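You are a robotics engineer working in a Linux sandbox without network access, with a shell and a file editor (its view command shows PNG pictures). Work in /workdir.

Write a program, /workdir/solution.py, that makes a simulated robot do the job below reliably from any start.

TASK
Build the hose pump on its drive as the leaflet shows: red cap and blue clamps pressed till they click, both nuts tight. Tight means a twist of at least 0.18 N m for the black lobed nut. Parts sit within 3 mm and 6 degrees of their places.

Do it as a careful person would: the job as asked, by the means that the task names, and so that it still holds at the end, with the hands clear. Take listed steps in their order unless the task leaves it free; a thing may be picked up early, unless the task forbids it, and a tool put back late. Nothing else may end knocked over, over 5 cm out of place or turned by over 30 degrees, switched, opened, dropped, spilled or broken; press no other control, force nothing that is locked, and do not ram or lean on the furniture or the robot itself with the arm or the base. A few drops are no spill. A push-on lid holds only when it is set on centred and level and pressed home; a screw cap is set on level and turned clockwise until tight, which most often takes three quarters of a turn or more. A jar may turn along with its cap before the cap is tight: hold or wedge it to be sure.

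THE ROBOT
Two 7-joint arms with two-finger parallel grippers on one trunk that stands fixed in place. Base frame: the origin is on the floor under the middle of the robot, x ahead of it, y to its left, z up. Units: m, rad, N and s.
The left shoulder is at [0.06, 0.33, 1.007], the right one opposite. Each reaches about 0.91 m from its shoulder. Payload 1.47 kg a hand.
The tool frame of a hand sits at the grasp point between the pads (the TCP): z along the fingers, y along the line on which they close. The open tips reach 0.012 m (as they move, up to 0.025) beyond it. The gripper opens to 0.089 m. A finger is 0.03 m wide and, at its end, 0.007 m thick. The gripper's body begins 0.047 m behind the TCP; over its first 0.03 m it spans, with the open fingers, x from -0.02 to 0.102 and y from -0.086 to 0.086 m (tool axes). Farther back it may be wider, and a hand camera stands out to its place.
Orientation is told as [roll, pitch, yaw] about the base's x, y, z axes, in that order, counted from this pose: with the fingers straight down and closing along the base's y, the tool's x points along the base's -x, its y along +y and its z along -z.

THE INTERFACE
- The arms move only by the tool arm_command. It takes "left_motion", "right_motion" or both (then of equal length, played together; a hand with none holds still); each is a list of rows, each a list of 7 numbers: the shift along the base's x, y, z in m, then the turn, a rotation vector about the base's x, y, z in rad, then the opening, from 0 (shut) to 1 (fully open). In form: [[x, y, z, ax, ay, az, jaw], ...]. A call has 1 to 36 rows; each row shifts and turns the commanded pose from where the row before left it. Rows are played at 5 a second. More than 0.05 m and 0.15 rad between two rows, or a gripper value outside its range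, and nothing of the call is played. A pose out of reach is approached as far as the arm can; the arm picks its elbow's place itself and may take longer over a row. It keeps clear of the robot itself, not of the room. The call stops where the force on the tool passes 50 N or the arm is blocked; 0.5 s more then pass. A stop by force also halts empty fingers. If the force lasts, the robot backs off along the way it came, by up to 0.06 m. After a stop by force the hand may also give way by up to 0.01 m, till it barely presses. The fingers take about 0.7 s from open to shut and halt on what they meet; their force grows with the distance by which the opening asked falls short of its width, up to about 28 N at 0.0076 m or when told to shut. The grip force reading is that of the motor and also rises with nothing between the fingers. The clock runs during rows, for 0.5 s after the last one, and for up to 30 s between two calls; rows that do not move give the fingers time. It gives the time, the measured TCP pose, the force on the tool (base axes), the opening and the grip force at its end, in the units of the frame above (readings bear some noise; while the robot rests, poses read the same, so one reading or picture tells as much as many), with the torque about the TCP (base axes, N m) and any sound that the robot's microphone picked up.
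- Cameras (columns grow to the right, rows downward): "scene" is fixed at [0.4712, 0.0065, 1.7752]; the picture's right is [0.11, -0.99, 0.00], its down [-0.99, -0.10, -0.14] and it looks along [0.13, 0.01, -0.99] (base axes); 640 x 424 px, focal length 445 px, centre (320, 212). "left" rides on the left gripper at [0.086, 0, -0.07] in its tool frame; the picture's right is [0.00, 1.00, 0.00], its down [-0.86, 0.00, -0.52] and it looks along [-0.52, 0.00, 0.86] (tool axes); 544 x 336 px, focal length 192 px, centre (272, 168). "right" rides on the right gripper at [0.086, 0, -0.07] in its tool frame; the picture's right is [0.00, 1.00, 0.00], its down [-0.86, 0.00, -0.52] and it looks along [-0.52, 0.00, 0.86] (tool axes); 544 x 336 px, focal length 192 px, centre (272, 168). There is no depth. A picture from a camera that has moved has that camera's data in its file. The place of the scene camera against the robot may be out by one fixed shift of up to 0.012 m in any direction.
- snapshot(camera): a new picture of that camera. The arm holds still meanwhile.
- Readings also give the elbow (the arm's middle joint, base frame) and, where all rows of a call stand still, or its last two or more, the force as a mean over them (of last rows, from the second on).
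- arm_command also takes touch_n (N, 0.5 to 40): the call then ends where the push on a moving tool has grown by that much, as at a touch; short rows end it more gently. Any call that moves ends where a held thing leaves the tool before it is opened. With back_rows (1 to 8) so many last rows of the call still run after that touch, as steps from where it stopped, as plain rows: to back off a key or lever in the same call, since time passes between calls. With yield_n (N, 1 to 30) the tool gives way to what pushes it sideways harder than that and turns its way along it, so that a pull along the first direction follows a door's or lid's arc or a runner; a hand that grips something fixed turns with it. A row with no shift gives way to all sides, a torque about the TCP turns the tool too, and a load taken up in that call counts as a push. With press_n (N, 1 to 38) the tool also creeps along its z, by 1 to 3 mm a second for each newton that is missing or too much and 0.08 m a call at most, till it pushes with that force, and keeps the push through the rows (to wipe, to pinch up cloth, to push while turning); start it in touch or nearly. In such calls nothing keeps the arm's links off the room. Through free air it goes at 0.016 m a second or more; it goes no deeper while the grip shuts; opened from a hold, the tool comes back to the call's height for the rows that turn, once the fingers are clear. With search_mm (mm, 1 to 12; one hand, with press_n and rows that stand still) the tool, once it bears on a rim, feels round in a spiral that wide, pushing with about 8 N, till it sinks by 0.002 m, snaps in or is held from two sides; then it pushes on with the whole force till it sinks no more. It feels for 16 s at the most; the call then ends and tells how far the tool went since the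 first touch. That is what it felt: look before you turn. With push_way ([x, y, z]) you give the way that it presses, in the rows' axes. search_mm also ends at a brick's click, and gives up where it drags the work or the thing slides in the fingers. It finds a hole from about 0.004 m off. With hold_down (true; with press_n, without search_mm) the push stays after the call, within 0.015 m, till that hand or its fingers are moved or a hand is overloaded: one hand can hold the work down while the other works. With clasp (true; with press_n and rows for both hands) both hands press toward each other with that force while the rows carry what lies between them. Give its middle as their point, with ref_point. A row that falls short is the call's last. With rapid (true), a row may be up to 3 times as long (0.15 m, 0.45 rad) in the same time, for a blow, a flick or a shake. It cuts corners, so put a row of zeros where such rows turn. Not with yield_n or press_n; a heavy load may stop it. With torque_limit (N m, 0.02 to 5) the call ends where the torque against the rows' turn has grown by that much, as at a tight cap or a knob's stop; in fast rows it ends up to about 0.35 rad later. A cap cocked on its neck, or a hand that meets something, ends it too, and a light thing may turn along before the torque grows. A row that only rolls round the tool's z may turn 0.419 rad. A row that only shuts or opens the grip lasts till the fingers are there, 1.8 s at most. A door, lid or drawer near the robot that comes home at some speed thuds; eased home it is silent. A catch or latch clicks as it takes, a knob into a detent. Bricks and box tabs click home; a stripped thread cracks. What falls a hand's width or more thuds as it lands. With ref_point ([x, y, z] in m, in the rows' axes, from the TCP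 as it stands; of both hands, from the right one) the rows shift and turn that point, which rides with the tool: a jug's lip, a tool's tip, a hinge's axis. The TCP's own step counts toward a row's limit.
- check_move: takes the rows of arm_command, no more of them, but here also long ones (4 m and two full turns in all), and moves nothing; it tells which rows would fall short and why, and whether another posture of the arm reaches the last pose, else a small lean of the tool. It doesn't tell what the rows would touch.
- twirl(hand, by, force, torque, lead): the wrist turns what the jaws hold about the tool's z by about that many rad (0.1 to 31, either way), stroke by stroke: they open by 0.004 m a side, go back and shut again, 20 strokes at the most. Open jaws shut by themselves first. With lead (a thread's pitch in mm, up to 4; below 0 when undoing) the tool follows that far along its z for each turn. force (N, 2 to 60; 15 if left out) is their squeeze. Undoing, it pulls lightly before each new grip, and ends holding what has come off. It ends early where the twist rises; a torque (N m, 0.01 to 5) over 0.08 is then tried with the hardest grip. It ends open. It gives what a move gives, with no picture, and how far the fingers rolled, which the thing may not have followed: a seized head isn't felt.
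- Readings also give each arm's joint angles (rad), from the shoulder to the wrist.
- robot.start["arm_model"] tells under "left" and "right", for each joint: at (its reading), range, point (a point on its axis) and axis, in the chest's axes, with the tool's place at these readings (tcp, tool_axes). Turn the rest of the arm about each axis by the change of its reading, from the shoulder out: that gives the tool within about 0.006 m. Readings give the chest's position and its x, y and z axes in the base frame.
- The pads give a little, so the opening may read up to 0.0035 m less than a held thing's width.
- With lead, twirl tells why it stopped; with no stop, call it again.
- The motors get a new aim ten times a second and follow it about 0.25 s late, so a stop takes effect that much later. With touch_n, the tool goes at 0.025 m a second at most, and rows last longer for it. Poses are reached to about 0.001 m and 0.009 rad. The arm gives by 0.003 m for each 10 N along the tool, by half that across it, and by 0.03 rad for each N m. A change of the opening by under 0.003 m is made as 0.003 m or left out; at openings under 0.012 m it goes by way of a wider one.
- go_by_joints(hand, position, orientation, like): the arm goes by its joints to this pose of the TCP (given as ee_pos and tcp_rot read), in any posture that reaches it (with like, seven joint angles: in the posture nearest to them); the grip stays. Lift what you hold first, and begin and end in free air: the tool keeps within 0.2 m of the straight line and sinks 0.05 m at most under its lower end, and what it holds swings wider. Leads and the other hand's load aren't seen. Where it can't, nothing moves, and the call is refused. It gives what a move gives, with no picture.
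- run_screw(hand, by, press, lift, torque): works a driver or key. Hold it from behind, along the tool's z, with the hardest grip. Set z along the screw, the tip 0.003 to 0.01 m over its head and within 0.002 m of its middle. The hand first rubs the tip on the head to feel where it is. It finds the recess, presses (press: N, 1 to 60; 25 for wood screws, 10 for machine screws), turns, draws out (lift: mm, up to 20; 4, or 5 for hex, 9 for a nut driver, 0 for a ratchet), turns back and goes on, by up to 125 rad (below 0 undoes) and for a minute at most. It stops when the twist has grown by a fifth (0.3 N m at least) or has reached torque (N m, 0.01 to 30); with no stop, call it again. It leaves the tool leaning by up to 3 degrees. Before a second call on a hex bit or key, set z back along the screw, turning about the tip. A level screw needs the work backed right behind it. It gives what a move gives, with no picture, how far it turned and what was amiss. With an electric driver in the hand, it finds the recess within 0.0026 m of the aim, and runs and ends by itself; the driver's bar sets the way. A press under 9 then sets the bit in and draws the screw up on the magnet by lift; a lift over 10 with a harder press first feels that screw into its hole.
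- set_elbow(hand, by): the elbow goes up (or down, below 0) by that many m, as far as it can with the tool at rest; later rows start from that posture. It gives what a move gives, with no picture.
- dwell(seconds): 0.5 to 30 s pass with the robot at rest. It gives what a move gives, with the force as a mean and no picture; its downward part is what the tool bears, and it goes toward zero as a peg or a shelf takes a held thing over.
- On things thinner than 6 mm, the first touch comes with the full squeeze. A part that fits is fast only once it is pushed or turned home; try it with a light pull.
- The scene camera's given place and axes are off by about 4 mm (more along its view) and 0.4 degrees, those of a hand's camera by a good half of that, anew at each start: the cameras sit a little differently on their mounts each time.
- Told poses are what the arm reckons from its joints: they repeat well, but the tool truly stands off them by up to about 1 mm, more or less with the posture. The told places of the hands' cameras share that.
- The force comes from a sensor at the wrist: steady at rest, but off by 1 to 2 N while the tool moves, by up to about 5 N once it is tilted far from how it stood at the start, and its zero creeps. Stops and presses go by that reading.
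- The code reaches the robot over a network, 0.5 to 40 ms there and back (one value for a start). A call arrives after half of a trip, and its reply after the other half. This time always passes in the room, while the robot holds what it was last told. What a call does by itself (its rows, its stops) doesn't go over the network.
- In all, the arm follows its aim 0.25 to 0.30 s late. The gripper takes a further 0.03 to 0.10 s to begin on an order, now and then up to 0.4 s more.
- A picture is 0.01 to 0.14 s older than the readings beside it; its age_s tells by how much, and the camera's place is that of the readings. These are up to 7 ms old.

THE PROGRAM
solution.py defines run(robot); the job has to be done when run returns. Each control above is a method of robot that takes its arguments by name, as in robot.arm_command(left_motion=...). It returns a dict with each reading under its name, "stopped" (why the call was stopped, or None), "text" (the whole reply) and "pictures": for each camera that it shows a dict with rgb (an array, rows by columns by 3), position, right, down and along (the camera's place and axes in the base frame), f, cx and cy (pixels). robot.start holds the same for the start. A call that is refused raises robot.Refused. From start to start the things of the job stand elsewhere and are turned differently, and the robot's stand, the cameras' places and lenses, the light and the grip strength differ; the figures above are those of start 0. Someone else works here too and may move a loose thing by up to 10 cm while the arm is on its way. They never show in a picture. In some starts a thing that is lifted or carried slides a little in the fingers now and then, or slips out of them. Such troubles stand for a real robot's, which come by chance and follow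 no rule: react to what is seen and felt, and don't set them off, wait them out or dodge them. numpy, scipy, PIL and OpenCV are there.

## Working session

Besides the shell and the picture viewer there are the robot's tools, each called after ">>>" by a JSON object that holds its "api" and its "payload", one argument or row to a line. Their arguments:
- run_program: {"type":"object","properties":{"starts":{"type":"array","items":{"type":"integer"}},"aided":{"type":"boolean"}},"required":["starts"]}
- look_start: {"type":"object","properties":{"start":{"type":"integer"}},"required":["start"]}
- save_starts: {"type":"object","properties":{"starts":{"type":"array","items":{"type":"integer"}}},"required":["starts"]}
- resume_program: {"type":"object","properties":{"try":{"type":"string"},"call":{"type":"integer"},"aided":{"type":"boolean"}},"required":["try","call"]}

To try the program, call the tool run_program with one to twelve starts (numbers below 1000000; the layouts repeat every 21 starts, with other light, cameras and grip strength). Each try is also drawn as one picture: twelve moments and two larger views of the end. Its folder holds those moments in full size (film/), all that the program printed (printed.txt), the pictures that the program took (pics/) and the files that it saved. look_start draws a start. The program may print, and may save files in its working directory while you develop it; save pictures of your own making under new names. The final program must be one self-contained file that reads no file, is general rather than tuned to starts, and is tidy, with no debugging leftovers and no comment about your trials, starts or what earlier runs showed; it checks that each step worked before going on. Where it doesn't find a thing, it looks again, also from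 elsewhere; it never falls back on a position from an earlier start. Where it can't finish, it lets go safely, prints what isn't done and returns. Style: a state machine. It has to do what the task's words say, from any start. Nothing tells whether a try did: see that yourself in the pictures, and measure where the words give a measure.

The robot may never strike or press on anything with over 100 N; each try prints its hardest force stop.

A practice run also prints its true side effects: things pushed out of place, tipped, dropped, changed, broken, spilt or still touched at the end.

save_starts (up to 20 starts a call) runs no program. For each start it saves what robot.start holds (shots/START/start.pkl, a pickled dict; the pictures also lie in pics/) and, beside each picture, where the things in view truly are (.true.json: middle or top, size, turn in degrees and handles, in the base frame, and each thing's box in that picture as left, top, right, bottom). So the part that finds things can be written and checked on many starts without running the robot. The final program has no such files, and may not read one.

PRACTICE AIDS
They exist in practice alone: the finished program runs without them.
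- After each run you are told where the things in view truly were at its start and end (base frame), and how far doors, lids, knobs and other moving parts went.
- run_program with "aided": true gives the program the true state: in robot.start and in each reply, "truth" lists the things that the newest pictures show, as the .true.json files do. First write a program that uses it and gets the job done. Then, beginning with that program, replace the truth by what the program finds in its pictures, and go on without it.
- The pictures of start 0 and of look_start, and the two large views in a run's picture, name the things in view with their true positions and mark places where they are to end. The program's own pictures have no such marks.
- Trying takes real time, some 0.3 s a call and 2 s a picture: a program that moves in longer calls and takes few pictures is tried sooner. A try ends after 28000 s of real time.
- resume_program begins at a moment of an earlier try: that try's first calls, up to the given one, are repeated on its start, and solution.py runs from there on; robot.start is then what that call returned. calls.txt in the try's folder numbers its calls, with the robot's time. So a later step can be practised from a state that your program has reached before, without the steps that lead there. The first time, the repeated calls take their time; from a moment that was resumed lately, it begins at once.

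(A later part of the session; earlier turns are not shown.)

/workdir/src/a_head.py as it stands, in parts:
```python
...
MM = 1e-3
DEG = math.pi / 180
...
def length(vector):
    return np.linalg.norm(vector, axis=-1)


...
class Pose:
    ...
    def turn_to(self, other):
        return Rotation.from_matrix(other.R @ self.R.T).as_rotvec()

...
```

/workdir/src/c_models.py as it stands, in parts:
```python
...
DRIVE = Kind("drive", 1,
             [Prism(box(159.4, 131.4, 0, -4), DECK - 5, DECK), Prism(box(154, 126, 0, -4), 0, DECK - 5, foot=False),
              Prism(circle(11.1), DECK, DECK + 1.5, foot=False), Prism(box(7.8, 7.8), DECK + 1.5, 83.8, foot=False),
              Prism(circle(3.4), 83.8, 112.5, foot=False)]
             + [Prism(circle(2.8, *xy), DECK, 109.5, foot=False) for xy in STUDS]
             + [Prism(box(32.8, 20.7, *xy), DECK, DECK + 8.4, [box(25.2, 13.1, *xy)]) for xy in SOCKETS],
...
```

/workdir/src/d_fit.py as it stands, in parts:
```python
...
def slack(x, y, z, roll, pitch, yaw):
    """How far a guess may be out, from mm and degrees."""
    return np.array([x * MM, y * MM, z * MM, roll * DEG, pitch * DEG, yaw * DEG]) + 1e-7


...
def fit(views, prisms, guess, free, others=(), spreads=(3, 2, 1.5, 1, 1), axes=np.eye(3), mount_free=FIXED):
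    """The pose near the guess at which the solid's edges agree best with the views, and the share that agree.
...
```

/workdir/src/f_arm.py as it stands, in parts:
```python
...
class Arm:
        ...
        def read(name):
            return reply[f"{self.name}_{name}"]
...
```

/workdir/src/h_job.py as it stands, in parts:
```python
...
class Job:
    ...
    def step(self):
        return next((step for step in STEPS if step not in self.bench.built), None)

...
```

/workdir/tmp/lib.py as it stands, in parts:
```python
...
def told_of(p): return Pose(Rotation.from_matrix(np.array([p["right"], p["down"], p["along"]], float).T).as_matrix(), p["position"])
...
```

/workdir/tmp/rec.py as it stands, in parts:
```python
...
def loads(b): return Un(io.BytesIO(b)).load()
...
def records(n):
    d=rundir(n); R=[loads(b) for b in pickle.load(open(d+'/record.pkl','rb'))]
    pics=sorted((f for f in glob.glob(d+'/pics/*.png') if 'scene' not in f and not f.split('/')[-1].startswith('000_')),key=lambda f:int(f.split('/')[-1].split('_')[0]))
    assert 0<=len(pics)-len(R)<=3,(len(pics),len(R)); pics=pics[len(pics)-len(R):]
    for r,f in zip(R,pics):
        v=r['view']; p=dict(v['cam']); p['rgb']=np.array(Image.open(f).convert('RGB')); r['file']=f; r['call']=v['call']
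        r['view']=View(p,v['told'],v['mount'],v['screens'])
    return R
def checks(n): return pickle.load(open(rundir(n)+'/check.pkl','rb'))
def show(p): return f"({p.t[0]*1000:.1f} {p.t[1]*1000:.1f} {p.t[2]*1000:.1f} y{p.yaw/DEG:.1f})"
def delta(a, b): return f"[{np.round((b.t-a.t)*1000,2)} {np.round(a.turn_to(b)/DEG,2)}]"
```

```bash
cd /workdir; cat > tmp/t21.py <<'EOF'
exec(open('/workdir/tmp/rec.py').read())
np.set_printoptions(precision=2,suppress=True,linewidth=200)
for s in map(int,sys.argv[1:]):
    R=records((21,s)); D=[]
    for r in R:
        v=r['view']; t=told_of(v.picture); d=np.r_[(t.t-v.told.t)/MM,v.told.turn_to(t)/DEG]; D.append(d)
        if length(d[:3])>0.35: print(s,r['call'],r['state'],r['arm'],d)
    print(s,np.abs(D).mean(0),np.abs(D).max(0))
R=records((21,103))
for r in R:
    if r['arm']=='left' and r['state'] in('align',) and 140<r['call']<450:
        d=[t for t in r['things'] if t.kind is DRIVE][0]
        p,q=fit([r['view']],*d.solid,slack(4,4,5,0,0,4),[t.solid for t in r['things'] if t is not d],(3,2,1.5,1,1,1))
        print(r['call'],r['step'].kind.name,show(r['tool']),delta(d.pose,p),round(q,2),show(d.pose))
EOF
python tmp/t21.py 103 107
```

```text
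103 5 measure_drive left [-1.05  0.75 -0.1   0.06  0.03 -0.03]
103 7 measure_drive left [-0.92 -0.28  0.07  0.06  0.07 -0.04]
103 9 measure_drive left [-1.29  0.34 -0.37  0.04  0.03 -0.02]
103 11 approach left [-1.17  0.79 -0.06  0.03  0.07 -0.04]
103 13 approach left [-1.74  0.29 -0.27 -0.03  0.12  0.02]
103 21 measure_drive left [-1.25  0.   -0.17 -0.04  0.07 -0.01]
103 23 measure_drive left [-1.9   0.3   0.16  0.01  0.04 -0.07]
103 25 approach left [-1.2   0.65  0.16  0.01  0.05  0.04]
103 27 approach left [-1.7   0.06 -0.23  0.04  0.01 -0.1 ]
103 35 measure_drive left [-1.16  0.17 -0.17  0.03  0.1  -0.06]
103 37 measure_drive left [-1.54  0.48 -0.2   0.01  0.07  0.02]
103 39 approach left [-1.74 -0.05 -0.13  0.    0.05 -0.04]
103 41 approach left [-1.34  0.44  0.1  -0.02  0.05 -0.1 ]
103 46 align left [-1.52  0.64 -0.21  0.06 -0.   -0.08]
103 48 align left [-1.69  0.3  -0.27 -0.    0.07 -0.01]
103 50 align left [-1.43  0.14 -0.06 -0.    0.05 -0.05]
103 52 align left [-1.35 -0.01  0.07  0.07 -0.02 -0.13]
103 56 insert left [-1.89  0.14 -0.03  0.07  0.   -0.1 ]
103 59 approach left [-1.03  0.54 -0.03 -0.    0.06 -0.07]
103 61 approach left [-1.36  0.43  0.07 -0.02  0.03 -0.05]
103 66 align left [-1.42 -0.04 -0.06  0.01  0.06 -0.06]
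103 68 align left [-1.6   0.7  -0.4   0.01  0.05 -0.07]
103 70 align left [-1.71  0.3  -0.13 -0.01  0.06 -0.12]
103 72 align left [-1.45  0.82  0.27 -0.03  0.02 -0.1 ]
103 77 insert left [-1.43  0.7  -0.25  0.04  0.06 -0.06]
103 80 approach left [-1.54  0.24  0.    0.03  0.01  0.02]
103 82 approach left [-1.04  0.2  -0.07 -0.04  0.03 -0.04]
103 87 align left [-1.54  0.37  0.27  0.01  0.02 -0.06]
103 89 align left [-1.19 -0.12  0.03 -0.    0.05 -0.1 ]
103 91 align left [-1.25 -0.02 -0.03  0.07  0.07 -0.07]
103 93 align left [-1.34  0.1  -0.27 -0.    0.06 -0.01]
103 97 insert left [-1.38 -0.05  0.1   0.02  0.04 -0.01]
103 100 approach left [-1.23 -0.15  0.23  0.05  0.07 -0.1 ]
103 102 approach left [-1.56  0.53  0.05  0.01 -0.03 -0.08]
103 107 align left [-1.74  0.06 -0.07  0.01  0.07  0.01]
103 109 align left [-1.29  0.58  0.1  -0.01  0.06 -0.04]
103 111 align left [-1.34  0.72  0.24  0.    0.01 -0.08]
103 113 align left [-1.44  0.62  0.34 -0.01  0.01 -0.08]
103 117 insert left [-1.38  0.45 -0.04  0.03  0.07 -0.09]
103 121 approach right [ 1.04 -1.04  0.03 -0.02  0.05 -0.07]
103 123 approach right [ 0.76 -0.4   0.03  0.03  0.03 -0.06]
103 125 approach right [ 0.91 -1.19 -0.14  0.02  0.12 -0.03]
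103 130 set_down right [ 0.69 -0.75 -0.01  0.04  0.07  0.01]
103 138 approach left [-1.1   0.82 -0.13 -0.01  0.03 -0.08]
103 140 approach left [-1.55  0.78  0.24 -0.02  0.05 -0.08]
103 145 align left [-1.36  0.79 -0.05 -0.03  0.04 -0.03]
103 147 align left [-1.64  0.1  -0.13  0.02  0.04 -0.06]
103 149 align left [-1.57  0.06 -0.14 -0.    0.05 -0.05]
103 151 align left [-1.45 -0.13  0.03  0.02  0.12 -0.04]
103 155 insert left [-1.49 -0.23 -0.13  0.03  0.04 -0.08]
103 158 approach left [-1.25 -0.14 -0.47  0.04  0.   -0.07]
103 160 approach left [-1.17  0.13 -0.17  0.01  0.1  -0.06]
103 165 align left [-1.09  0.61 -0.07 -0.01  0.06 -0.02]
103 167 align left [-1.54  0.08  0.07 -0.03  0.05 -0.12]
103 169 align left [-1.22  0.33 -0.1   0.07  0.09 -0.05]
103 171 align left [-1.42  0.4  -0.1   0.06  0.11 -0.02]
103 175 insert left [-1.41  0.31 -0.06  0.01  0.08 -0.1 ]
103 181 approach right [ 0.44 -0.55  0.25 -0.02  0.07 -0.02]
103 183 approach right [ 0.63 -0.82 -0.12 -0.03  0.12 -0.03]
103 188 set_down right [ 0.68 -0.76  0.14  0.02  0.06 -0.06]
103 196 approach left [-1.26  0.24  0.   -0.01  0.05 -0.04]
103 198 approach left [-1.46  0.84 -0.15 -0.    0.05 -0.  ]
103 203 align left [-1.04  0.76  0.   -0.01  0.07 -0.02]
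103 205 align left [-1.39  0.27 -0.07  0.07  0.09 -0.04]
103 207 align left [-1.38  0.55  0.4  -0.01  0.02 -0.08]
103 209 align left [-1.26  0.54  0.21  0.    0.14 -0.08]
103 224 approach right [ 1.14 -1.24 -0.06 -0.03  0.06 -0.08]
103 226 approach right [ 0.54 -0.96  0.03  0.06  0.08 -0.  ]
103 231 set_down right [ 0.92 -0.94  0.07  0.03  0.03 -0.03]
103 240 approach left [-0.8   0.39 -0.51 -0.04 -0.   -0.02]
103 242 approach left [-1.14  0.82 -0.62 -0.03  0.04 -0.02]
103 247 set_down left [-1.44  0.5   0.26  0.04  0.04 -0.11]
103 253 approach left [-1.45  0.71 -0.06  0.04  0.04 -0.08]
103 255 approach left [-1.52  0.39 -0.24  0.07  0.08 -0.01]
103 260 align left [-1.69  0.07 -0.23  0.03  0.07 -0.01]
103 262 align left [-1.09  0.73 -0.03  0.02  0.02 -0.02]
103 264 align left [-1.24  0.54  0.16  0.07  0.01 -0.06]
103 266 align left [-1.08  0.57 -0.14  0.05  0.02 -0.04]
103 279 approach right [ 1.3  -1.18  0.    0.01  0.09 -0.1 ]
103 281 approach right [ 1.12 -1.16  0.06 -0.05  0.09 -0.04]
103 286 set_down right [ 1.14 -1.22  0.13 -0.05 -0.   -0.02]
103 294 approach right [ 0.19 -0.57 -0.31 -0.02  0.    0.04]
103 296 approach right [ 0.65 -0.46 -0.62  0.02  0.07 -0.02]
103 302 set_down right [ 0.96 -1.11  0.07 -0.04 -0.01  0.01]
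103 310 approach left [-1.6   0.23 -0.23 -0.04  0.07 -0.06]
103 312 approach left [-1.45  0.75 -0.1  -0.02  0.05 -0.04]
103 317 align left [-1.85  0.54  0.17  0.02 -0.   -0.11]
103 319 align left [-1.25  0.54  0.1   0.01  0.02 -0.06]
103 321 align left [-1.07  0.76  0.1   0.03  0.06 -0.02]
103 323 align left [-1.2   0.56  0.04  0.05  0.1   0.01]
103 336 approach left [-1.65 -0.19 -0.07 -0.03  0.02 -0.1 ]
103 338 approach left [-1.48  0.44  0.    0.04  0.07 -0.05]
103 343 align left [-1.48  0.14  0.   -0.04  0.02 -0.05]
103 345 align left [-0.75  0.12 -0.04 -0.02  0.09 -0.06]
103 347 align left [-1.48  0.03 -0.37 -0.04  0.04  0.  ]
103 349 align left [-1.22 -0.26 -0.03  0.01 -0.01 -0.01]
103 353 insert left [-1.2   0.03  0.13 -0.03  0.03 -0.  ]
103 358 approach right [ 1.02 -0.4   0.07 -0.    0.05  0.02]
103 360 approach right [ 0.63 -0.76 -0.1   0.04  0.03 -0.03]
103 365 set_down right [ 0.6  -1.23  0.17  0.06  0.04 -0.08]
103 373 approach left [-1.6  -0.03 -0.37 -0.04  0.08 -0.02]
103 375 approach left [-1.54  0.48  0.04  0.01  0.08 -0.12]
103 380 align left [-1.44  0.64 -0.03  0.02 -0.    0.02]
103 382 align left [-1.36  0.25  0.06  0.    0.03 -0.01]
103 384 align left [-1.41  0.25 -0.14 -0.04  0.03  0.04]
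103 386 align left [-1.36 -0.35  0.26 -0.02  0.01 -0.08]
103 390 insert left [-1.17 -0.01 -0.13 -0.04  0.04 -0.07]
103 393 approach left [-1.23  0.45 -0.04 -0.07  0.03  0.01]
103 395 approach left [-0.89  0.89 -0.05 -0.07  0.03  0.01]
103 400 align left [-1.74  0.15 -0.13 -0.04  0.03 -0.02]
103 402 align left [-1.11  0.56 -0.24  0.01  0.08 -0.02]
103 404 align left [-1.41  0.32 -0.14  0.    0.09 -0.02]
103 406 align left [-1.52  0.44  0.16 -0.    0.   -0.03]
103 417 measure_drive left [-1.39 -0.28  0.17  0.03  0.04 -0.11]
103 419 measure_drive left [-1.73  0.12  0.14  0.02  0.04  0.01]
103 423 approach right [ 0.81 -0.52 -0.06 -0.03  0.11 -0.02]
103 425 approach right [ 0.92 -1.05  0.13 -0.01  0.12 -0.04]
103 430 set_down right [ 0.95 -0.96 -0.16  0.1   0.04 -0.02]
103 438 approach left [-1.46  0.34  0.1  -0.02 -0.01  0.  ]
103 440 approach left [-1.19  0.43  0.17  0.05  0.   -0.1 ]
103 445 align left [-1.39 -0.02  0.    0.05  0.09 -0.09]
103 447 align left [-1.1   0.77  0.04 -0.02  0.02  0.02]
103 449 align left [-1.43  0.49 -0.22  0.03  0.01 -0.1 ]
103 451 align left [-1.45  0.8   0.08  0.03 -0.   -0.06]
103 460 approach left [-1.73  0.13  0.04 -0.02  0.04 -0.01]
103 462 approach left [-2.11  0.41 -0.16  0.03  0.06 -0.05]
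103 467 measure_drive left [-1.44 -0.06  0.    0.    0.02 -0.05]
103 469 measure_drive left [-1.49  0.24 -0.1   0.07  0.08 -0.08]
103 471 search left [-0.95  0.4  -0.1   0.02  0.07 -0.04]
103 473 search left [-1.35 -0.05 -0.33  0.04  0.04 -0.02]
103 475 search left [-1.51  0.29 -0.1   0.02  0.07  0.03]
103 477 search left [-1.01  0.7  -0.1   0.07  0.07 -0.09]
103 479 search left [-1.25 -0.01 -0.14  0.03  0.06  0.01]
103 481 search left [-1.29  0.54  0.    0.08  0.04 -0.03]
103 484 approach left [-1.48  0.   -0.09 -0.02  0.04 -0.02]
103 486 approach left [-1.73  0.31 -0.37  0.03  0.08 -0.05]
103 491 measure_drive left [-1.29  0.04 -0.03 -0.    0.02 -0.07]
103 493 measure_drive left [-1.52  0.19 -0.07  0.    0.1  -0.06]
103 495 search left [-0.86  0.21 -0.14  0.09  0.01  0.03]
103 497 search left [-1.29  0.13 -0.16  0.06  0.03 -0.03]
103 499 search left [-1.47  0.34 -0.05 -0.03  0.06 -0.03]
103 501 search left [-1.16  0.64 -0.13  0.03  0.03 -0.09]
103 503 search left [-1.26 -0.17 -0.31 -0.07  0.04 -0.01]
103 505 search left [-1.94  0.37  0.07 -0.03 -0.    0.03]
103 508 approach left [-1.48  0.44  0.02 -0.03  0.12 -0.02]
103 510 approach left [-1.6   0.65 -0.34 -0.    0.03 -0.04]
103 515 measure_drive left [-1.25 -0.03  0.3  -0.02  0.06  0.02]
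103 517 measure_drive left [-1.18  0.57  0.27 -0.02  0.07  0.01]
103 519 search left [-0.82  0.54  0.06  0.04  0.08 -0.06]
103 521 search left [-1.32  0.26  0.08 -0.02  0.05 -0.07]
103 523 search left [-1.47  0.61  0.21 -0.02  0.04 -0.03]
103 525 search left [-1.01  0.49  0.04  0.04  0.06 -0.03]
103 527 search left [-0.99 -0.16  0.19 -0.03  0.04 -0.08]
103 529 search left [-1.61  0.38 -0.24  0.01  0.05 -0.02]
103 532 approach left [-1.33  0.1  -0.19 -0.05  0.09 -0.05]
103 534 approach left [-1.46  0.28 -0.1   0.03  0.03 -0.05]
103 539 measure_drive left [-1.13  0.13  0.06  0.02  0.02 -0.09]
103 541 measure_drive left [-1.56  0.23 -0.07 -0.01  0.08 -0.08]
103 543 search left [-0.99  0.39 -0.17  0.11  0.05  0.02]
103 545 search left [-1.29 -0.11 -0.1  -0.03  0.07 -0.02]
103 547 search left [-1.59  0.35  0.21 -0.    0.01 -0.  ]
103 549 search left [-1.4   0.71  0.2   0.08  0.07 -0.09]
103 551 search left [-1.09  0.02  0.17  0.03  0.09 -0.07]
103 553 search left [-1.62  0.37 -0.03  0.05  0.12 -0.08]
103 556 approach left [-1.39 -0.26 -0.09  0.04  0.06 -0.08]
103 558 approach left [-1.85  0.23 -0.06  0.03  0.03 -0.04]
103 563 measure_drive left [-1.35  0.11  0.01  0.02  0.08  0.  ]
103 565 measure_drive left [-1.53  0.71 -0.03  0.01  0.03 -0.02]
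103 567 search left [-0.75  0.87  0.07 -0.01  0.14 -0.02]
103 569 search left [-1.32  0.18  0.    0.02  0.02 -0.06]
103 571 search left [-1.41  1.    0.1  -0.01  0.03 -0.03]
103 573 search left [-1.14  0.82 -0.18 -0.06  0.06 -0.04]
103 575 search left [-1.08 -0.35 -0.23  0.    0.03 -0.09]
103 577 search left [-1.57  0.28  0.09 -0.05  0.1   0.01]
103 580 approach left [-1.22  0.21 -0.07 -0.02  0.09 -0.06]
103 582 approach left [-1.86  0.35 -0.2   0.01  0.06 -0.04]
103 587 measure_drive left [-1.43 -0.02 -0.04 -0.07 -0.01 -0.08]
103 589 measure_drive left [-1.65  0.41  0.01  0.01  0.04 -0.04]
103 591 search left [-1.3   0.73 -0.07  0.04 -0.02 -0.08]
103 593 search left [-1.24  0.14  0.    0.05  0.07 -0.06]
103 595 search left [-1.33  0.63  0.13  0.01  0.05 -0.09]
103 597 search left [-1.42  0.35  0.07  0.04  0.06 -0.02]
103 599 search left [-1.15 -0.52  0.08  0.03  0.08 -0.12]
103 601 search left [-1.85 -0.13  0.07  0.05  0.09 -0.02]
103 604 approach left [-1.38  0.09 -0.13 -0.01 -0.02 -0.1 ]
103 606 approach left [-1.69  0.29 -0.13 -0.04  0.08 -0.04]
103 611 measure_drive left [-1.02 -0.14  0.   -0.02  0.07 -0.1 ]
103 613 measure_drive left [-1.31  0.36 -0.17  0.02  0.03 -0.03]
103 615 search left [-1.39  0.65 -0.03 -0.06  0.03 -0.01]
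103 617 search left [-1.42  0.12 -0.06  0.02  0.03 -0.04]
103 619 search left [-1.49  0.49  0.1  -0.04  0.03 -0.1 ]
103 621 search left [-1.07  0.36 -0.27  0.04  0.09 -0.01]
103 623 search left [-1.   -0.15 -0.27 -0.04  0.05 -0.12]
103 625 search left [-1.41  0.25 -0.04 -0.01  0.05 -0.05]
103 628 approach left [-1.2  -0.05 -0.35  0.    0.02 -0.11]
103 630 approach left [-1.37  0.41 -0.41 -0.    0.07 -0.09]
103 635 measure_drive left [-1.29  0.04 -0.04 -0.03  0.06 -0.07]
103 637 measure_drive left [-1.36  0.32 -0.07  0.03  0.07 -0.06]
103 639 search left [-1.15  0.63 -0.03  0.03  0.03  0.  ]
103 641 search left [-1.24  0.21 -0.14 -0.03  0.05 -0.07]
103 643 search left [-1.39  0.3  -0.14  0.04  0.04 -0.02]
103 645 search left [-1.32  0.7  -0.1   0.01  0.06 -0.07]
103 647 search left [-1.21 -0.18  0.04  0.03  0.01 -0.07]
103 649 search left [-1.46  0.21  0.03  0.04  0.06 -0.04]
103 653 search right [ 0.63 -0.6  -0.04  0.06  0.04 -0.01]
103 655 search right [ 1.01 -1.16 -0.2   0.    0.07 -0.09]
103 657 search right [ 0.4  -0.86 -0.13 -0.03  0.01  0.03]
103 659 search right [ 0.81 -0.78 -0.24  0.04 -0.04 -0.05]
103 661 search right [ 0.57 -1.22  0.11  0.06 -0.02 -0.03]
103 663 search right [ 0.53 -0.63  0.2  -0.06  0.06 -0.1 ]
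103 669 measure_drive left [-1.14  0.07  0.1   0.03 -0.03 -0.04]
103 671 measure_drive left [-1.3   0.41 -0.14  0.04  0.11 -0.09]
103 674 approach left [-1.39 -0.15 -0.03  0.05 -0.03 -0.06]
103 676 approach left [-1.27  0.3  -0.26  0.07  0.09 -0.07]
103 681 measure_drive left [-1.15 -0.15 -0.33 -0.01  0.08 -0.05]
103 683 measure_drive left [-1.34  0.25 -0.07 -0.05  0.05 -0.03]
103 685 search left [-0.92  0.56  0.    0.06  0.09 -0.07]
103 687 search left [-1.31  0.19 -0.07 -0.06  0.09  0.01]
103 689 search left [-1.37  0.47  0.07 -0.02 -0.   -0.08]
103 691 search left [-1.28  0.48 -0.06 -0.02  0.05 -0.08]
103 693 search left [-1.17 -0.19 -0.46  0.01  0.05 -0.06]
103 695 search left [-1.37  0.1  -0.17 -0.01  0.08 -0.05]
103 698 approach left [-1.23  0.58  0.01  0.01  0.02  0.03]
103 700 approach left [-1.46  0.16 -0.26  0.    0.07 -0.03]
103 705 set_down left [-1.76  0.3  -0.36  0.03  0.03 -0.03]
103 711 approach left [-0.99 -0.05 -0.07  0.04 -0.01 -0.1 ]
103 713 approach left [-1.31  0.17 -0.2   0.1   0.07 -0.08]
103 718 align left [-1.29 -0.23 -0.03  0.02  0.07 -0.1 ]
103 720 align left [-1.17  0.29  0.03  0.01  0.09 -0.07]
103 722 align left [-1.27  0.41  0.12  0.    0.12 -0.05]
103 724 align left [-1.47  0.71 -0.18  0.03  0.08 -0.05]
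103 730 set_down left [-1.4   0.35  0.1   0.05  0.01 -0.05]
103 739 measure_drive left [-1.23 -0.05  0.   -0.    0.04 -0.04]
103 741 measure_drive left [-1.6   0.65 -0.1  -0.01  0.02  0.01]
103 [1.29 0.42 0.13 0.03 0.05 0.05] [2.11 1.24 0.62 0.11 0.14 0.13]
107 5 measure_drive left [-0.02 -0.5   0.04 -0.07  0.01  0.08]
107 7 measure_drive left [-0.11 -1.11  0.04 -0.02  0.04  0.06]
107 9 measure_drive left [-0.61 -0.77  0.12 -0.09 -0.07  0.05]
107 11 approach left [-0.39 -0.39  0.37 -0.13 -0.    0.04]
107 13 approach left [-0.41 -0.99  0.03 -0.03  0.05  0.06]
107 21 measure_drive left [-0.34 -1.13 -0.13 -0.05  0.03  0.05]
107 23 measure_drive left [-0.34 -0.39 -0.23 -0.01  0.    0.13]
107 25 approach left [-0.07 -0.76 -0.03 -0.07 -0.02  0.14]
107 27 approach left [-0.69 -1.05  0.2  -0.04  0.03  0.06]
107 35 measure_drive left [-0.15 -1.17  0.06 -0.16 -0.08  0.02]
107 37 measure_drive left [-0.39 -0.88  0.   -0.06 -0.01  0.01]
107 39 approach left [-0.08 -0.91  0.1  -0.1   0.   -0.02]
107 41 approach left [-0.58 -0.74 -0.1  -0.03 -0.03 -0.01]
107 46 align left [-0.31 -0.42  0.2  -0.08 -0.06  0.12]
107 48 align left [-0.62 -0.69  0.07 -0.08 -0.06  0.13]
107 50 align left [-0.49 -1.16  0.04 -0.   -0.08  0.05]
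107 52 align left [-0.79 -0.86  0.14  0.   -0.08  0.04]
107 56 insert left [-0.72 -0.76  0.16 -0.09  0.04  0.06]
107 59 approach left [-0.25 -1.26 -0.1  -0.06  0.01  0.11]
107 61 approach left [-0.51 -0.84  0.24 -0.06 -0.07  0.03]
107 66 align left [-0.45 -0.7   0.13 -0.02 -0.02  0.05]
107 68 align left [-0.53 -1.2   0.13 -0.07 -0.01  0.  ]
107 70 align left [-0.43 -1.35  0.16 -0.04 -0.08 -0.01]
107 72 align left [-0.37 -0.97 -0.21 -0.04  0.02  0.01]
107 76 insert left [-0.39 -1.21  0.26  0.04 -0.05  0.01]
107 79 approach left [-0.29 -0.7   0.1  -0.05 -0.03  0.08]
107 81 approach left [ 0.27 -1.11  0.   -0.08 -0.02  0.05]
107 86 align left [-0.52 -1.01 -0.1  -0.06 -0.04  0.03]
107 88 align left [-0.8  -0.68  0.06  0.   -0.04  0.05]
107 90 align left [-0.39 -0.71  0.12 -0.13 -0.    0.02]
107 92 align left [-0.52 -0.76  0.1  -0.1  -0.04  0.03]
107 97 insert left [-0.51 -0.7   0.   -0.04 -0.02  0.06]
107 100 approach left [-0.41 -1.39  0.   -0.09 -0.07  0.03]
107 102 approach left [-0.38 -0.88  0.03  0.02  0.    0.02]
107 107 align left [-0.45 -0.59 -0.07 -0.06 -0.03  0.06]
107 109 align left [-0.37 -0.87  0.1  -0.08 -0.    0.06]
107 111 align left [-0.94 -1.07  0.07  0.01 -0.03  0.03]
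107 113 align left [-0.82 -1.32  0.   -0.02 -0.05  0.05]
107 117 insert left [-0.42 -1.02  0.3  -0.01 -0.02  0.06]
107 120 approach left [ 0.22 -0.4   0.07 -0.05 -0.02  0.07]
107 122 approach left [-0.01 -0.86 -0.13 -0.06  0.05  0.11]
107 127 align left [-0.43 -1.25 -0.06 -0.05 -0.05  0.12]
107 129 align left [-0.35 -0.94  0.03 -0.03  0.   -0.  ]
107 131 align left [-0.5  -0.59  0.01 -0.07  0.01  0.03]
107 133 align left [-0.42 -0.57  0.05 -0.01 -0.04  0.07]
107 137 insert left [-0.39 -0.93  0.31 -0.02 -0.05  0.01]
107 140 approach left [-0.27 -1.29  0.03 -0.11  0.04  0.09]
107 142 approach left [-0.56 -0.93  0.33 -0.04  0.02  0.07]
107 147 align left [-0.29 -1.33  0.2  -0.06 -0.09  0.02]
107 149 align left [-0.31 -0.54  0.1  -0.07 -0.02  0.11]
107 151 align left [-0.89 -0.82  0.08 -0.06 -0.02  0.05]
107 153 align left [-0.39 -0.52  0.08 -0.05 -0.    0.05]
107 157 insert left [-0.31 -0.7   0.05 -0.09  0.01  0.04]
107 160 approach left [-0.65 -0.52 -0.07 -0.13  0.03  0.12]
107 162 approach left [-0.2  -0.38  0.34 -0.12  0.01  0.1 ]
107 167 align left [-0.12 -1.49  0.01  0.03  0.03  0.09]
107 169 align left [-0.5  -0.73 -0.07 -0.08 -0.03  0.01]
107 171 align left [-0.31 -0.61  0.04 -0.11  0.05  0.1 ]
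107 173 align left [-0.37 -0.65  0.2  -0.07 -0.02  0.01]
107 184 approach right [ 0.68  0.63  0.34 -0.06 -0.03  0.08]
107 186 approach right [ 0.55  0.38 -0.01 -0.09 -0.03  0.06]
107 188 approach right [ 0.76  0.3  -0.4  -0.1  -0.02  0.12]
107 194 set_down right [ 0.55  0.66  0.2  -0.08 -0.04  0.  ]
107 202 approach left [ 0.26 -0.52  0.2  -0.12 -0.06  0.05]
107 204 approach left [-0.32 -0.63  0.7  -0.08 -0.02  0.06]
107 209 align left [-0.59 -0.89 -0.14 -0.05 -0.03  0.05]
107 211 align left [-0.68 -1.25 -0.1  -0.03  0.03  0.03]
107 213 align left [-0.33 -0.98 -0.03 -0.07 -0.02  0.09]
107 215 align left [-0.46 -0.94 -0.17 -0.04 -0.01  0.09]
107 226 approach left [-0.92 -0.77 -0.09 -0.02 -0.01  0.05]
107 228 approach left [-0.37 -1.04 -0.38 -0.01 -0.03  0.11]
107 233 set_down left [-0.53 -1.17 -0.12 -0.05 -0.01  0.07]
107 239 approach left [-0.56 -1.02  0.16 -0.02  0.04  0.11]
107 241 approach left [-0.52 -0.4   0.34 -0.08 -0.07  0.08]
107 246 align left [-0.49 -0.95 -0.3  -0.03  0.03  0.03]
107 248 align left [-0.32 -0.29  0.08 -0.07 -0.04  0.08]
107 250 align left [-0.36 -0.72  0.2  -0.12 -0.01  0.06]
107 252 align left [-0.16 -0.32  0.3  -0.11 -0.04  0.06]
107 259 approach left [-0.53 -0.76 -0.07 -0.09 -0.03  0.12]
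107 261 approach left [-0.15 -1.2   0.18 -0.07  0.04  0.08]
107 266 align left [-0.22 -0.41  0.14 -0.1   0.02  0.08]
107 268 align left [-0.53 -0.89 -0.13 -0.06 -0.02  0.03]
107 270 align left [-0.48 -0.89  0.   -0.04 -0.04  0.09]
107 272 align left [-0.48 -0.69  0.3  -0.05 -0.04  0.09]
107 276 insert left [-0.82 -0.86  0.27 -0.04  0.01  0.13]
107 282 approach right [ 0.33  0.17  0.12 -0.05 -0.04  0.08]
107 284 approach right [-0.14  0.64 -0.   -0.04 -0.03  0.05]
107 289 set_down right [ 0.56  1.    0.05 -0.1  -0.06  0.04]
107 296 approach left [-0.24 -1.37 -0.14 -0.07  0.08  0.03]
107 298 approach left [-0.38 -0.55  0.26 -0.05  0.01  0.09]
107 303 align left [-0.72 -0.78  0.13 -0.08 -0.01  0.04]
107 305 align left [-0.42 -0.82  0.   -0.12 -0.06  0.01]
107 307 align left [-0.02 -1.02  0.27 -0.05 -0.05  0.03]
107 309 align left [-0.18 -1.07  0.12 -0.04 -0.06  0.04]
107 313 insert left [ 0.09 -1.1  -0.33 -0.04 -0.03  0.04]
107 316 approach left [-0.52 -1.33 -0.   -0.07  0.01  0.07]
107 318 approach left [-0.15 -0.78  0.16 -0.04 -0.01  0.04]
107 323 align left [-0.32 -0.56  0.17 -0.05 -0.02  0.07]
107 325 align left [-0.6  -0.83  0.36 -0.05  0.05  0.03]
107 327 align left [-0.45 -0.94  0.02 -0.08 -0.06  0.04]
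107 329 align left [-0.45 -0.78  0.02 -0.14 -0.06  0.09]
107 339 approach right [ 0.57  1.11  0.1  -0.07 -0.05  0.01]
107 341 approach right [ 0.42  0.84  0.07 -0.05 -0.05  0.07]
107 343 approach right [ 0.44  1.33  0.06 -0.06 -0.    0.05]
107 345 approach right [ 0.37  0.89  0.27 -0.08 -0.    0.13]
107 350 set_down right [ 0.68  0.43  0.   -0.03  0.01  0.09]
107 358 approach left [-0.09 -0.89  0.1  -0.09 -0.04  0.1 ]
107 360 approach left [-0.6  -0.88  0.1  -0.03 -0.05  0.09]
107 365 align left [-0.51 -1.15  0.2  -0.06 -0.1   0.04]
107 367 align left [-0.3  -0.44  0.   -0.11  0.01  0.02]
107 369 align left [-0.27 -0.98 -0.24 -0.02 -0.03  0.11]
107 371 align left [-0.67 -0.84 -0.01 -0.08  0.02  0.09]
107 [0.43 0.84 0.14 0.06 0.03 0.06] [0.94 1.49 0.7  0.16 0.1  0.14]
145 roller (673.9 223.3 890.3 y-48.4) [[ 0.07 -0.06  0.22] [ 0.   -0.   -0.06]] 0.72 (657.8 198.8 740.0 y9.7)
147 roller (673.7 222.8 890.4 y41.4) [[ 0.04 -0.25 -0.14] [ 0.    0.   -0.02]] 0.66 (657.8 198.8 740.0 y9.7)
149 roller (675.0 223.0 867.7 y40.0) [[-0.18 -0.01 -0.01] [ 0.    0.   -0.02]] 0.62 (657.9 198.7 740.0 y9.6)
151 roller (674.8 221.8 867.9 y39.5) [[0.03 0.06 0.1 ] [0.   0.   0.02]] 0.59 (657.8 198.7 740.0 y9.6)
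165 plate (658.2 199.2 892.1 y-79.9) [[-0.27  0.23 -0.4 ] [-0.   -0.    0.13]] 0.66 (657.8 198.7 740.0 y9.6)
167 plate (657.8 199.0 891.8 y9.8) [[ 0.04  0.04 -0.21] [-0.   -0.    0.03]] 0.63 (657.8 198.7 740.0 y9.6)
169 plate (657.2 199.2 887.8 y7.4) [[-0.02 -0.56 -0.22] [-0.   -0.   -0.06]] 0.64 (657.7 198.9 740.0 y9.7)
171 plate (657.1 199.2 887.5 y6.9) [[-0.03 -0.4  -0.15] [ 0.   -0.   -0.05]] 0.62 (657.8 198.7 740.0 y9.6)
203 cap (656.9 197.7 888.0 y-95.2) [[-0.84  0.45 -2.31] [0.   0.   0.07]] 0.64 (657.8 198.6 740.0 y9.6)
205 cap (656.6 197.3 888.4 y-5.4) [[-0.73  0.46 -2.8 ] [-0.    0.   -0.04]] 0.65 (657.8 198.6 740.0 y9.6)
207 cap (660.9 199.3 888.3 y-5.0) [[-0.01 -0.14 -2.65] [-0.    0.   -0.04]] 0.64 (657.0 199.1 740.0 y9.6)
209 cap (660.9 199.3 888.3 y-5.0) [[ 0.11 -0.12 -2.65] [-0.    0.   -0.02]] 0.64 (657.0 199.1 740.0 y9.6)
260 clamp (695.6 147.9 902.4 y9.4) [[1.15 0.32 0.03] [-0.    0.    0.01]] 0.62 (657.0 199.1 740.0 y9.6)
262 clamp (696.1 147.9 902.3 y-80.3) [[ 0.48  0.16 -0.06] [-0.    0.    0.14]] 0.58 (657.0 199.1 740.0 y9.6)
264 clamp (696.8 148.2 850.1 y-80.2) [[-0.55 -0.01 -0.19] [-0.   -0.    0.19]] 0.47 (657.7 199.3 740.0 y9.6)
266 clamp (696.9 148.2 851.1 y-80.7) [[-0.72  0.06 -0.33] [-0.   -0.    0.25]] 0.48 (657.6 199.3 740.0 y9.7)
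317 clamp (637.6 138.8 902.1 y9.7) [[ 0.19  0.15 -2.33] [-0.  0.  0.]] 0.65 (657.4 199.2 740.0 y9.7)
319 clamp (637.2 138.5 902.7 y-80.0) [[-0.03 -0.36 -1.59] [-0.   -0.   -0.13]] 0.46 (657.4 199.2 740.0 y9.7)
321 clamp (637.8 138.9 849.7 y-80.5) [[-0.16 -0.24 -1.65] [-0.    0.   -0.16]] 0.38 (657.5 199.4 740.0 y9.7)
323 clamp (637.6 138.4 852.1 y-80.0) [[ 0.04 -0.   -1.78] [-0.   -0.   -0.09]] 0.41 (657.4 199.4 740.0 y9.6)
343 track (710.1 179.5 909.5 y9.6) [[-1.01  0.22 -2.62] [ 0.    0.   -0.08]] 0.64 (657.5 199.4 740.0 y9.6)
345 track (710.3 179.4 908.7 y99.3) [[-0.38  0.34 -1.8 ] [ 0.   -0.    0.16]] 0.69 (657.5 199.4 740.0 y9.6)
347 track (710.4 178.8 903.0 y100.3) [[ 0.37  0.55 -1.44] [ 0.   -0.    0.23]] 0.64 (657.0 199.6 740.0 y9.7)
349 track (709.8 179.3 902.0 y99.8) [[ 0.    0.26 -1.5 ] [ 0.   -0.    0.19]] 0.66 (657.2 199.8 740.0 y9.7)
380 cover (657.1 199.9 898.3 y-35.4) [[ 0.19 -0.74 -2.18] [-0.    0.   -0.17]] 0.7 (657.2 199.8 740.0 y9.7)
382 cover (657.0 200.0 898.2 y54.6) [[ 0.74 -0.1  -1.21] [0.   0.   0.19]] 0.62 (657.2 199.8 740.0 y9.7)
384 cover (657.2 198.5 889.7 y54.5) [[ 0.26  0.52 -1.41] [0.   0.   0.35]] 0.64 (657.5 199.2 740.0 y9.5)
386 cover (656.9 200.2 889.7 y54.6) [[ 0.24  0.64 -1.53] [0.   0.   0.36]] 0.61 (657.5 199.3 740.0 y9.5)
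400 nut (719.9 210.1 898.5 y24.3) [[-1.11 -0.1  -2.58] [-0.   -0.    0.11]] 0.51 (657.6 199.4 740.0 y9.5)
402 nut (720.1 210.7 898.5 y-65.6) [[-0.72 -0.29 -2.  ] [0.   0.   0.08]] 0.67 (657.6 199.4 740.0 y9.5)
404 nut (719.6 208.3 885.6 y-65.5) [[ 0.13  0.12 -2.19] [ 0.    0.   -0.06]] 0.65 (656.7 199.2 740.0 y9.6)
406 nut (720.2 208.3 886.7 y-65.5) [[ 0.12 -0.02 -2.04] [ 0.    0.   -0.03]] 0.66 (656.8 199.3 740.0 y9.6)
445 nut (719.9 210.5 899.1 y24.9) [[-1.08 -0.06 -2.84] [-0.    0.   -0.28]] 0.53 (658.2 199.3 740.0 y9.7)
447 nut (719.9 210.7 899.1 y-65.1) [[-1.29 -0.13 -2.04] [ 0.    0.   -0.16]] 0.65 (658.2 199.3 740.0 y9.7)
449 nut (720.6 208.8 887.2 y-65.5) [[-0.03 -0.11 -1.53] [0.   0.   0.15]] 0.66 (656.9 199.2 740.0 y9.5)
```

```bash
cd /workdir; cat > tmp/t22.py <<'EOF'
exec(open('/workdir/tmp/rec.py').read())
np.set_printoptions(precision=2,suppress=True,linewidth=200)
for s in (103,107):
  for n,name,b in checks((21,s)):
    if name in('insert','take_stock') and 140<n<470:
        j=loads(b); print(s,n,name,j.step.kind.name,j.left.joints,j.left.mount.t/MM,j.left.calibrated)
EOF
python tmp/t22.py
```

```text
103 152 insert roller [ 0.18  0.62 -0.01  1.46  0.01  1.06  0.87] [-1.15 -2.99 -3.32] True
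103 172 insert plate [ 0.16  0.56  0.08  1.51 -0.06  1.09  0.37] [-1.15 -2.99 -3.32] True
103 210 insert cap [-2.33 -0.87  2.18  1.32  0.68  1.39 -0.23] [-1.15 -2.99 -3.32] True
103 267 insert clamp [ 0.2   0.79  0.13  1.24 -0.11  1.11 -1.07] [-1.15 -2.99 -3.32] True
103 324 insert clamp [-2.35 -0.68  2.54  1.54  0.4   1.07 -1.3 ] [-1.15 -2.99 -3.32] True
103 350 insert track [-2.38 -1.03  2.07  1.08  0.86  1.44  1.61] [-1.15 -2.99 -3.32] True
103 387 insert cover [-2.2  -0.83  2.09  1.48  0.74  1.26  0.76] [-1.15 -2.99 -3.32] True
103 407 insert nut [-2.58 -0.92  2.44  1.07  0.55  1.33 -1.2 ] [-1.15 -2.99 -3.32] True
103 419 take_stock nut [-0.48  0.77  1.02  1.45 -0.67  1.29  0.38] [-1.15 -2.99 -3.32] True
103 452 insert nut [-2.56 -0.94  2.38  1.06  0.61  1.36 -1.22] [-1.15 -2.99 -3.32] True
103 469 take_stock nut [-0.49  0.78  1.03  1.44 -0.68  1.3   0.38] [-1.15 -2.99 -3.32] True
107 154 insert plate [-0.1   0.58  0.47  1.54 -0.28  1.1  -0.27] [2.45 1.59 1.83] True
107 174 insert cap [-0.02  0.68  0.4   1.35 -0.25  1.29  0.13] [2.45 1.59 1.83] True
107 216 insert clamp [ 0.11  0.75  0.12  1.3  -0.1   1.1   0.23] [2.45 1.59 1.83] True
107 253 insert clamp [-0.07  0.89  0.59  1.18 -0.46  1.2  -1.1 ] [2.45 1.59 1.83] True
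107 273 insert track [-0.04  0.61  0.29  1.43 -0.18  1.13  0.25] [2.45 1.59 1.83] True
107 310 insert cover [-2.12 -0.94  1.95  1.44  0.85  1.38  2.15] [2.45 1.59 1.83] True
107 330 insert nut [-2.28 -0.74  2.17  1.55  0.65  1.22 -0.23] [2.45 1.59 1.83] True
107 372 insert nut [ 0.04  0.7   0.47  1.36 -0.31  1.21  0.01] [2.45 1.59 1.83] True
```

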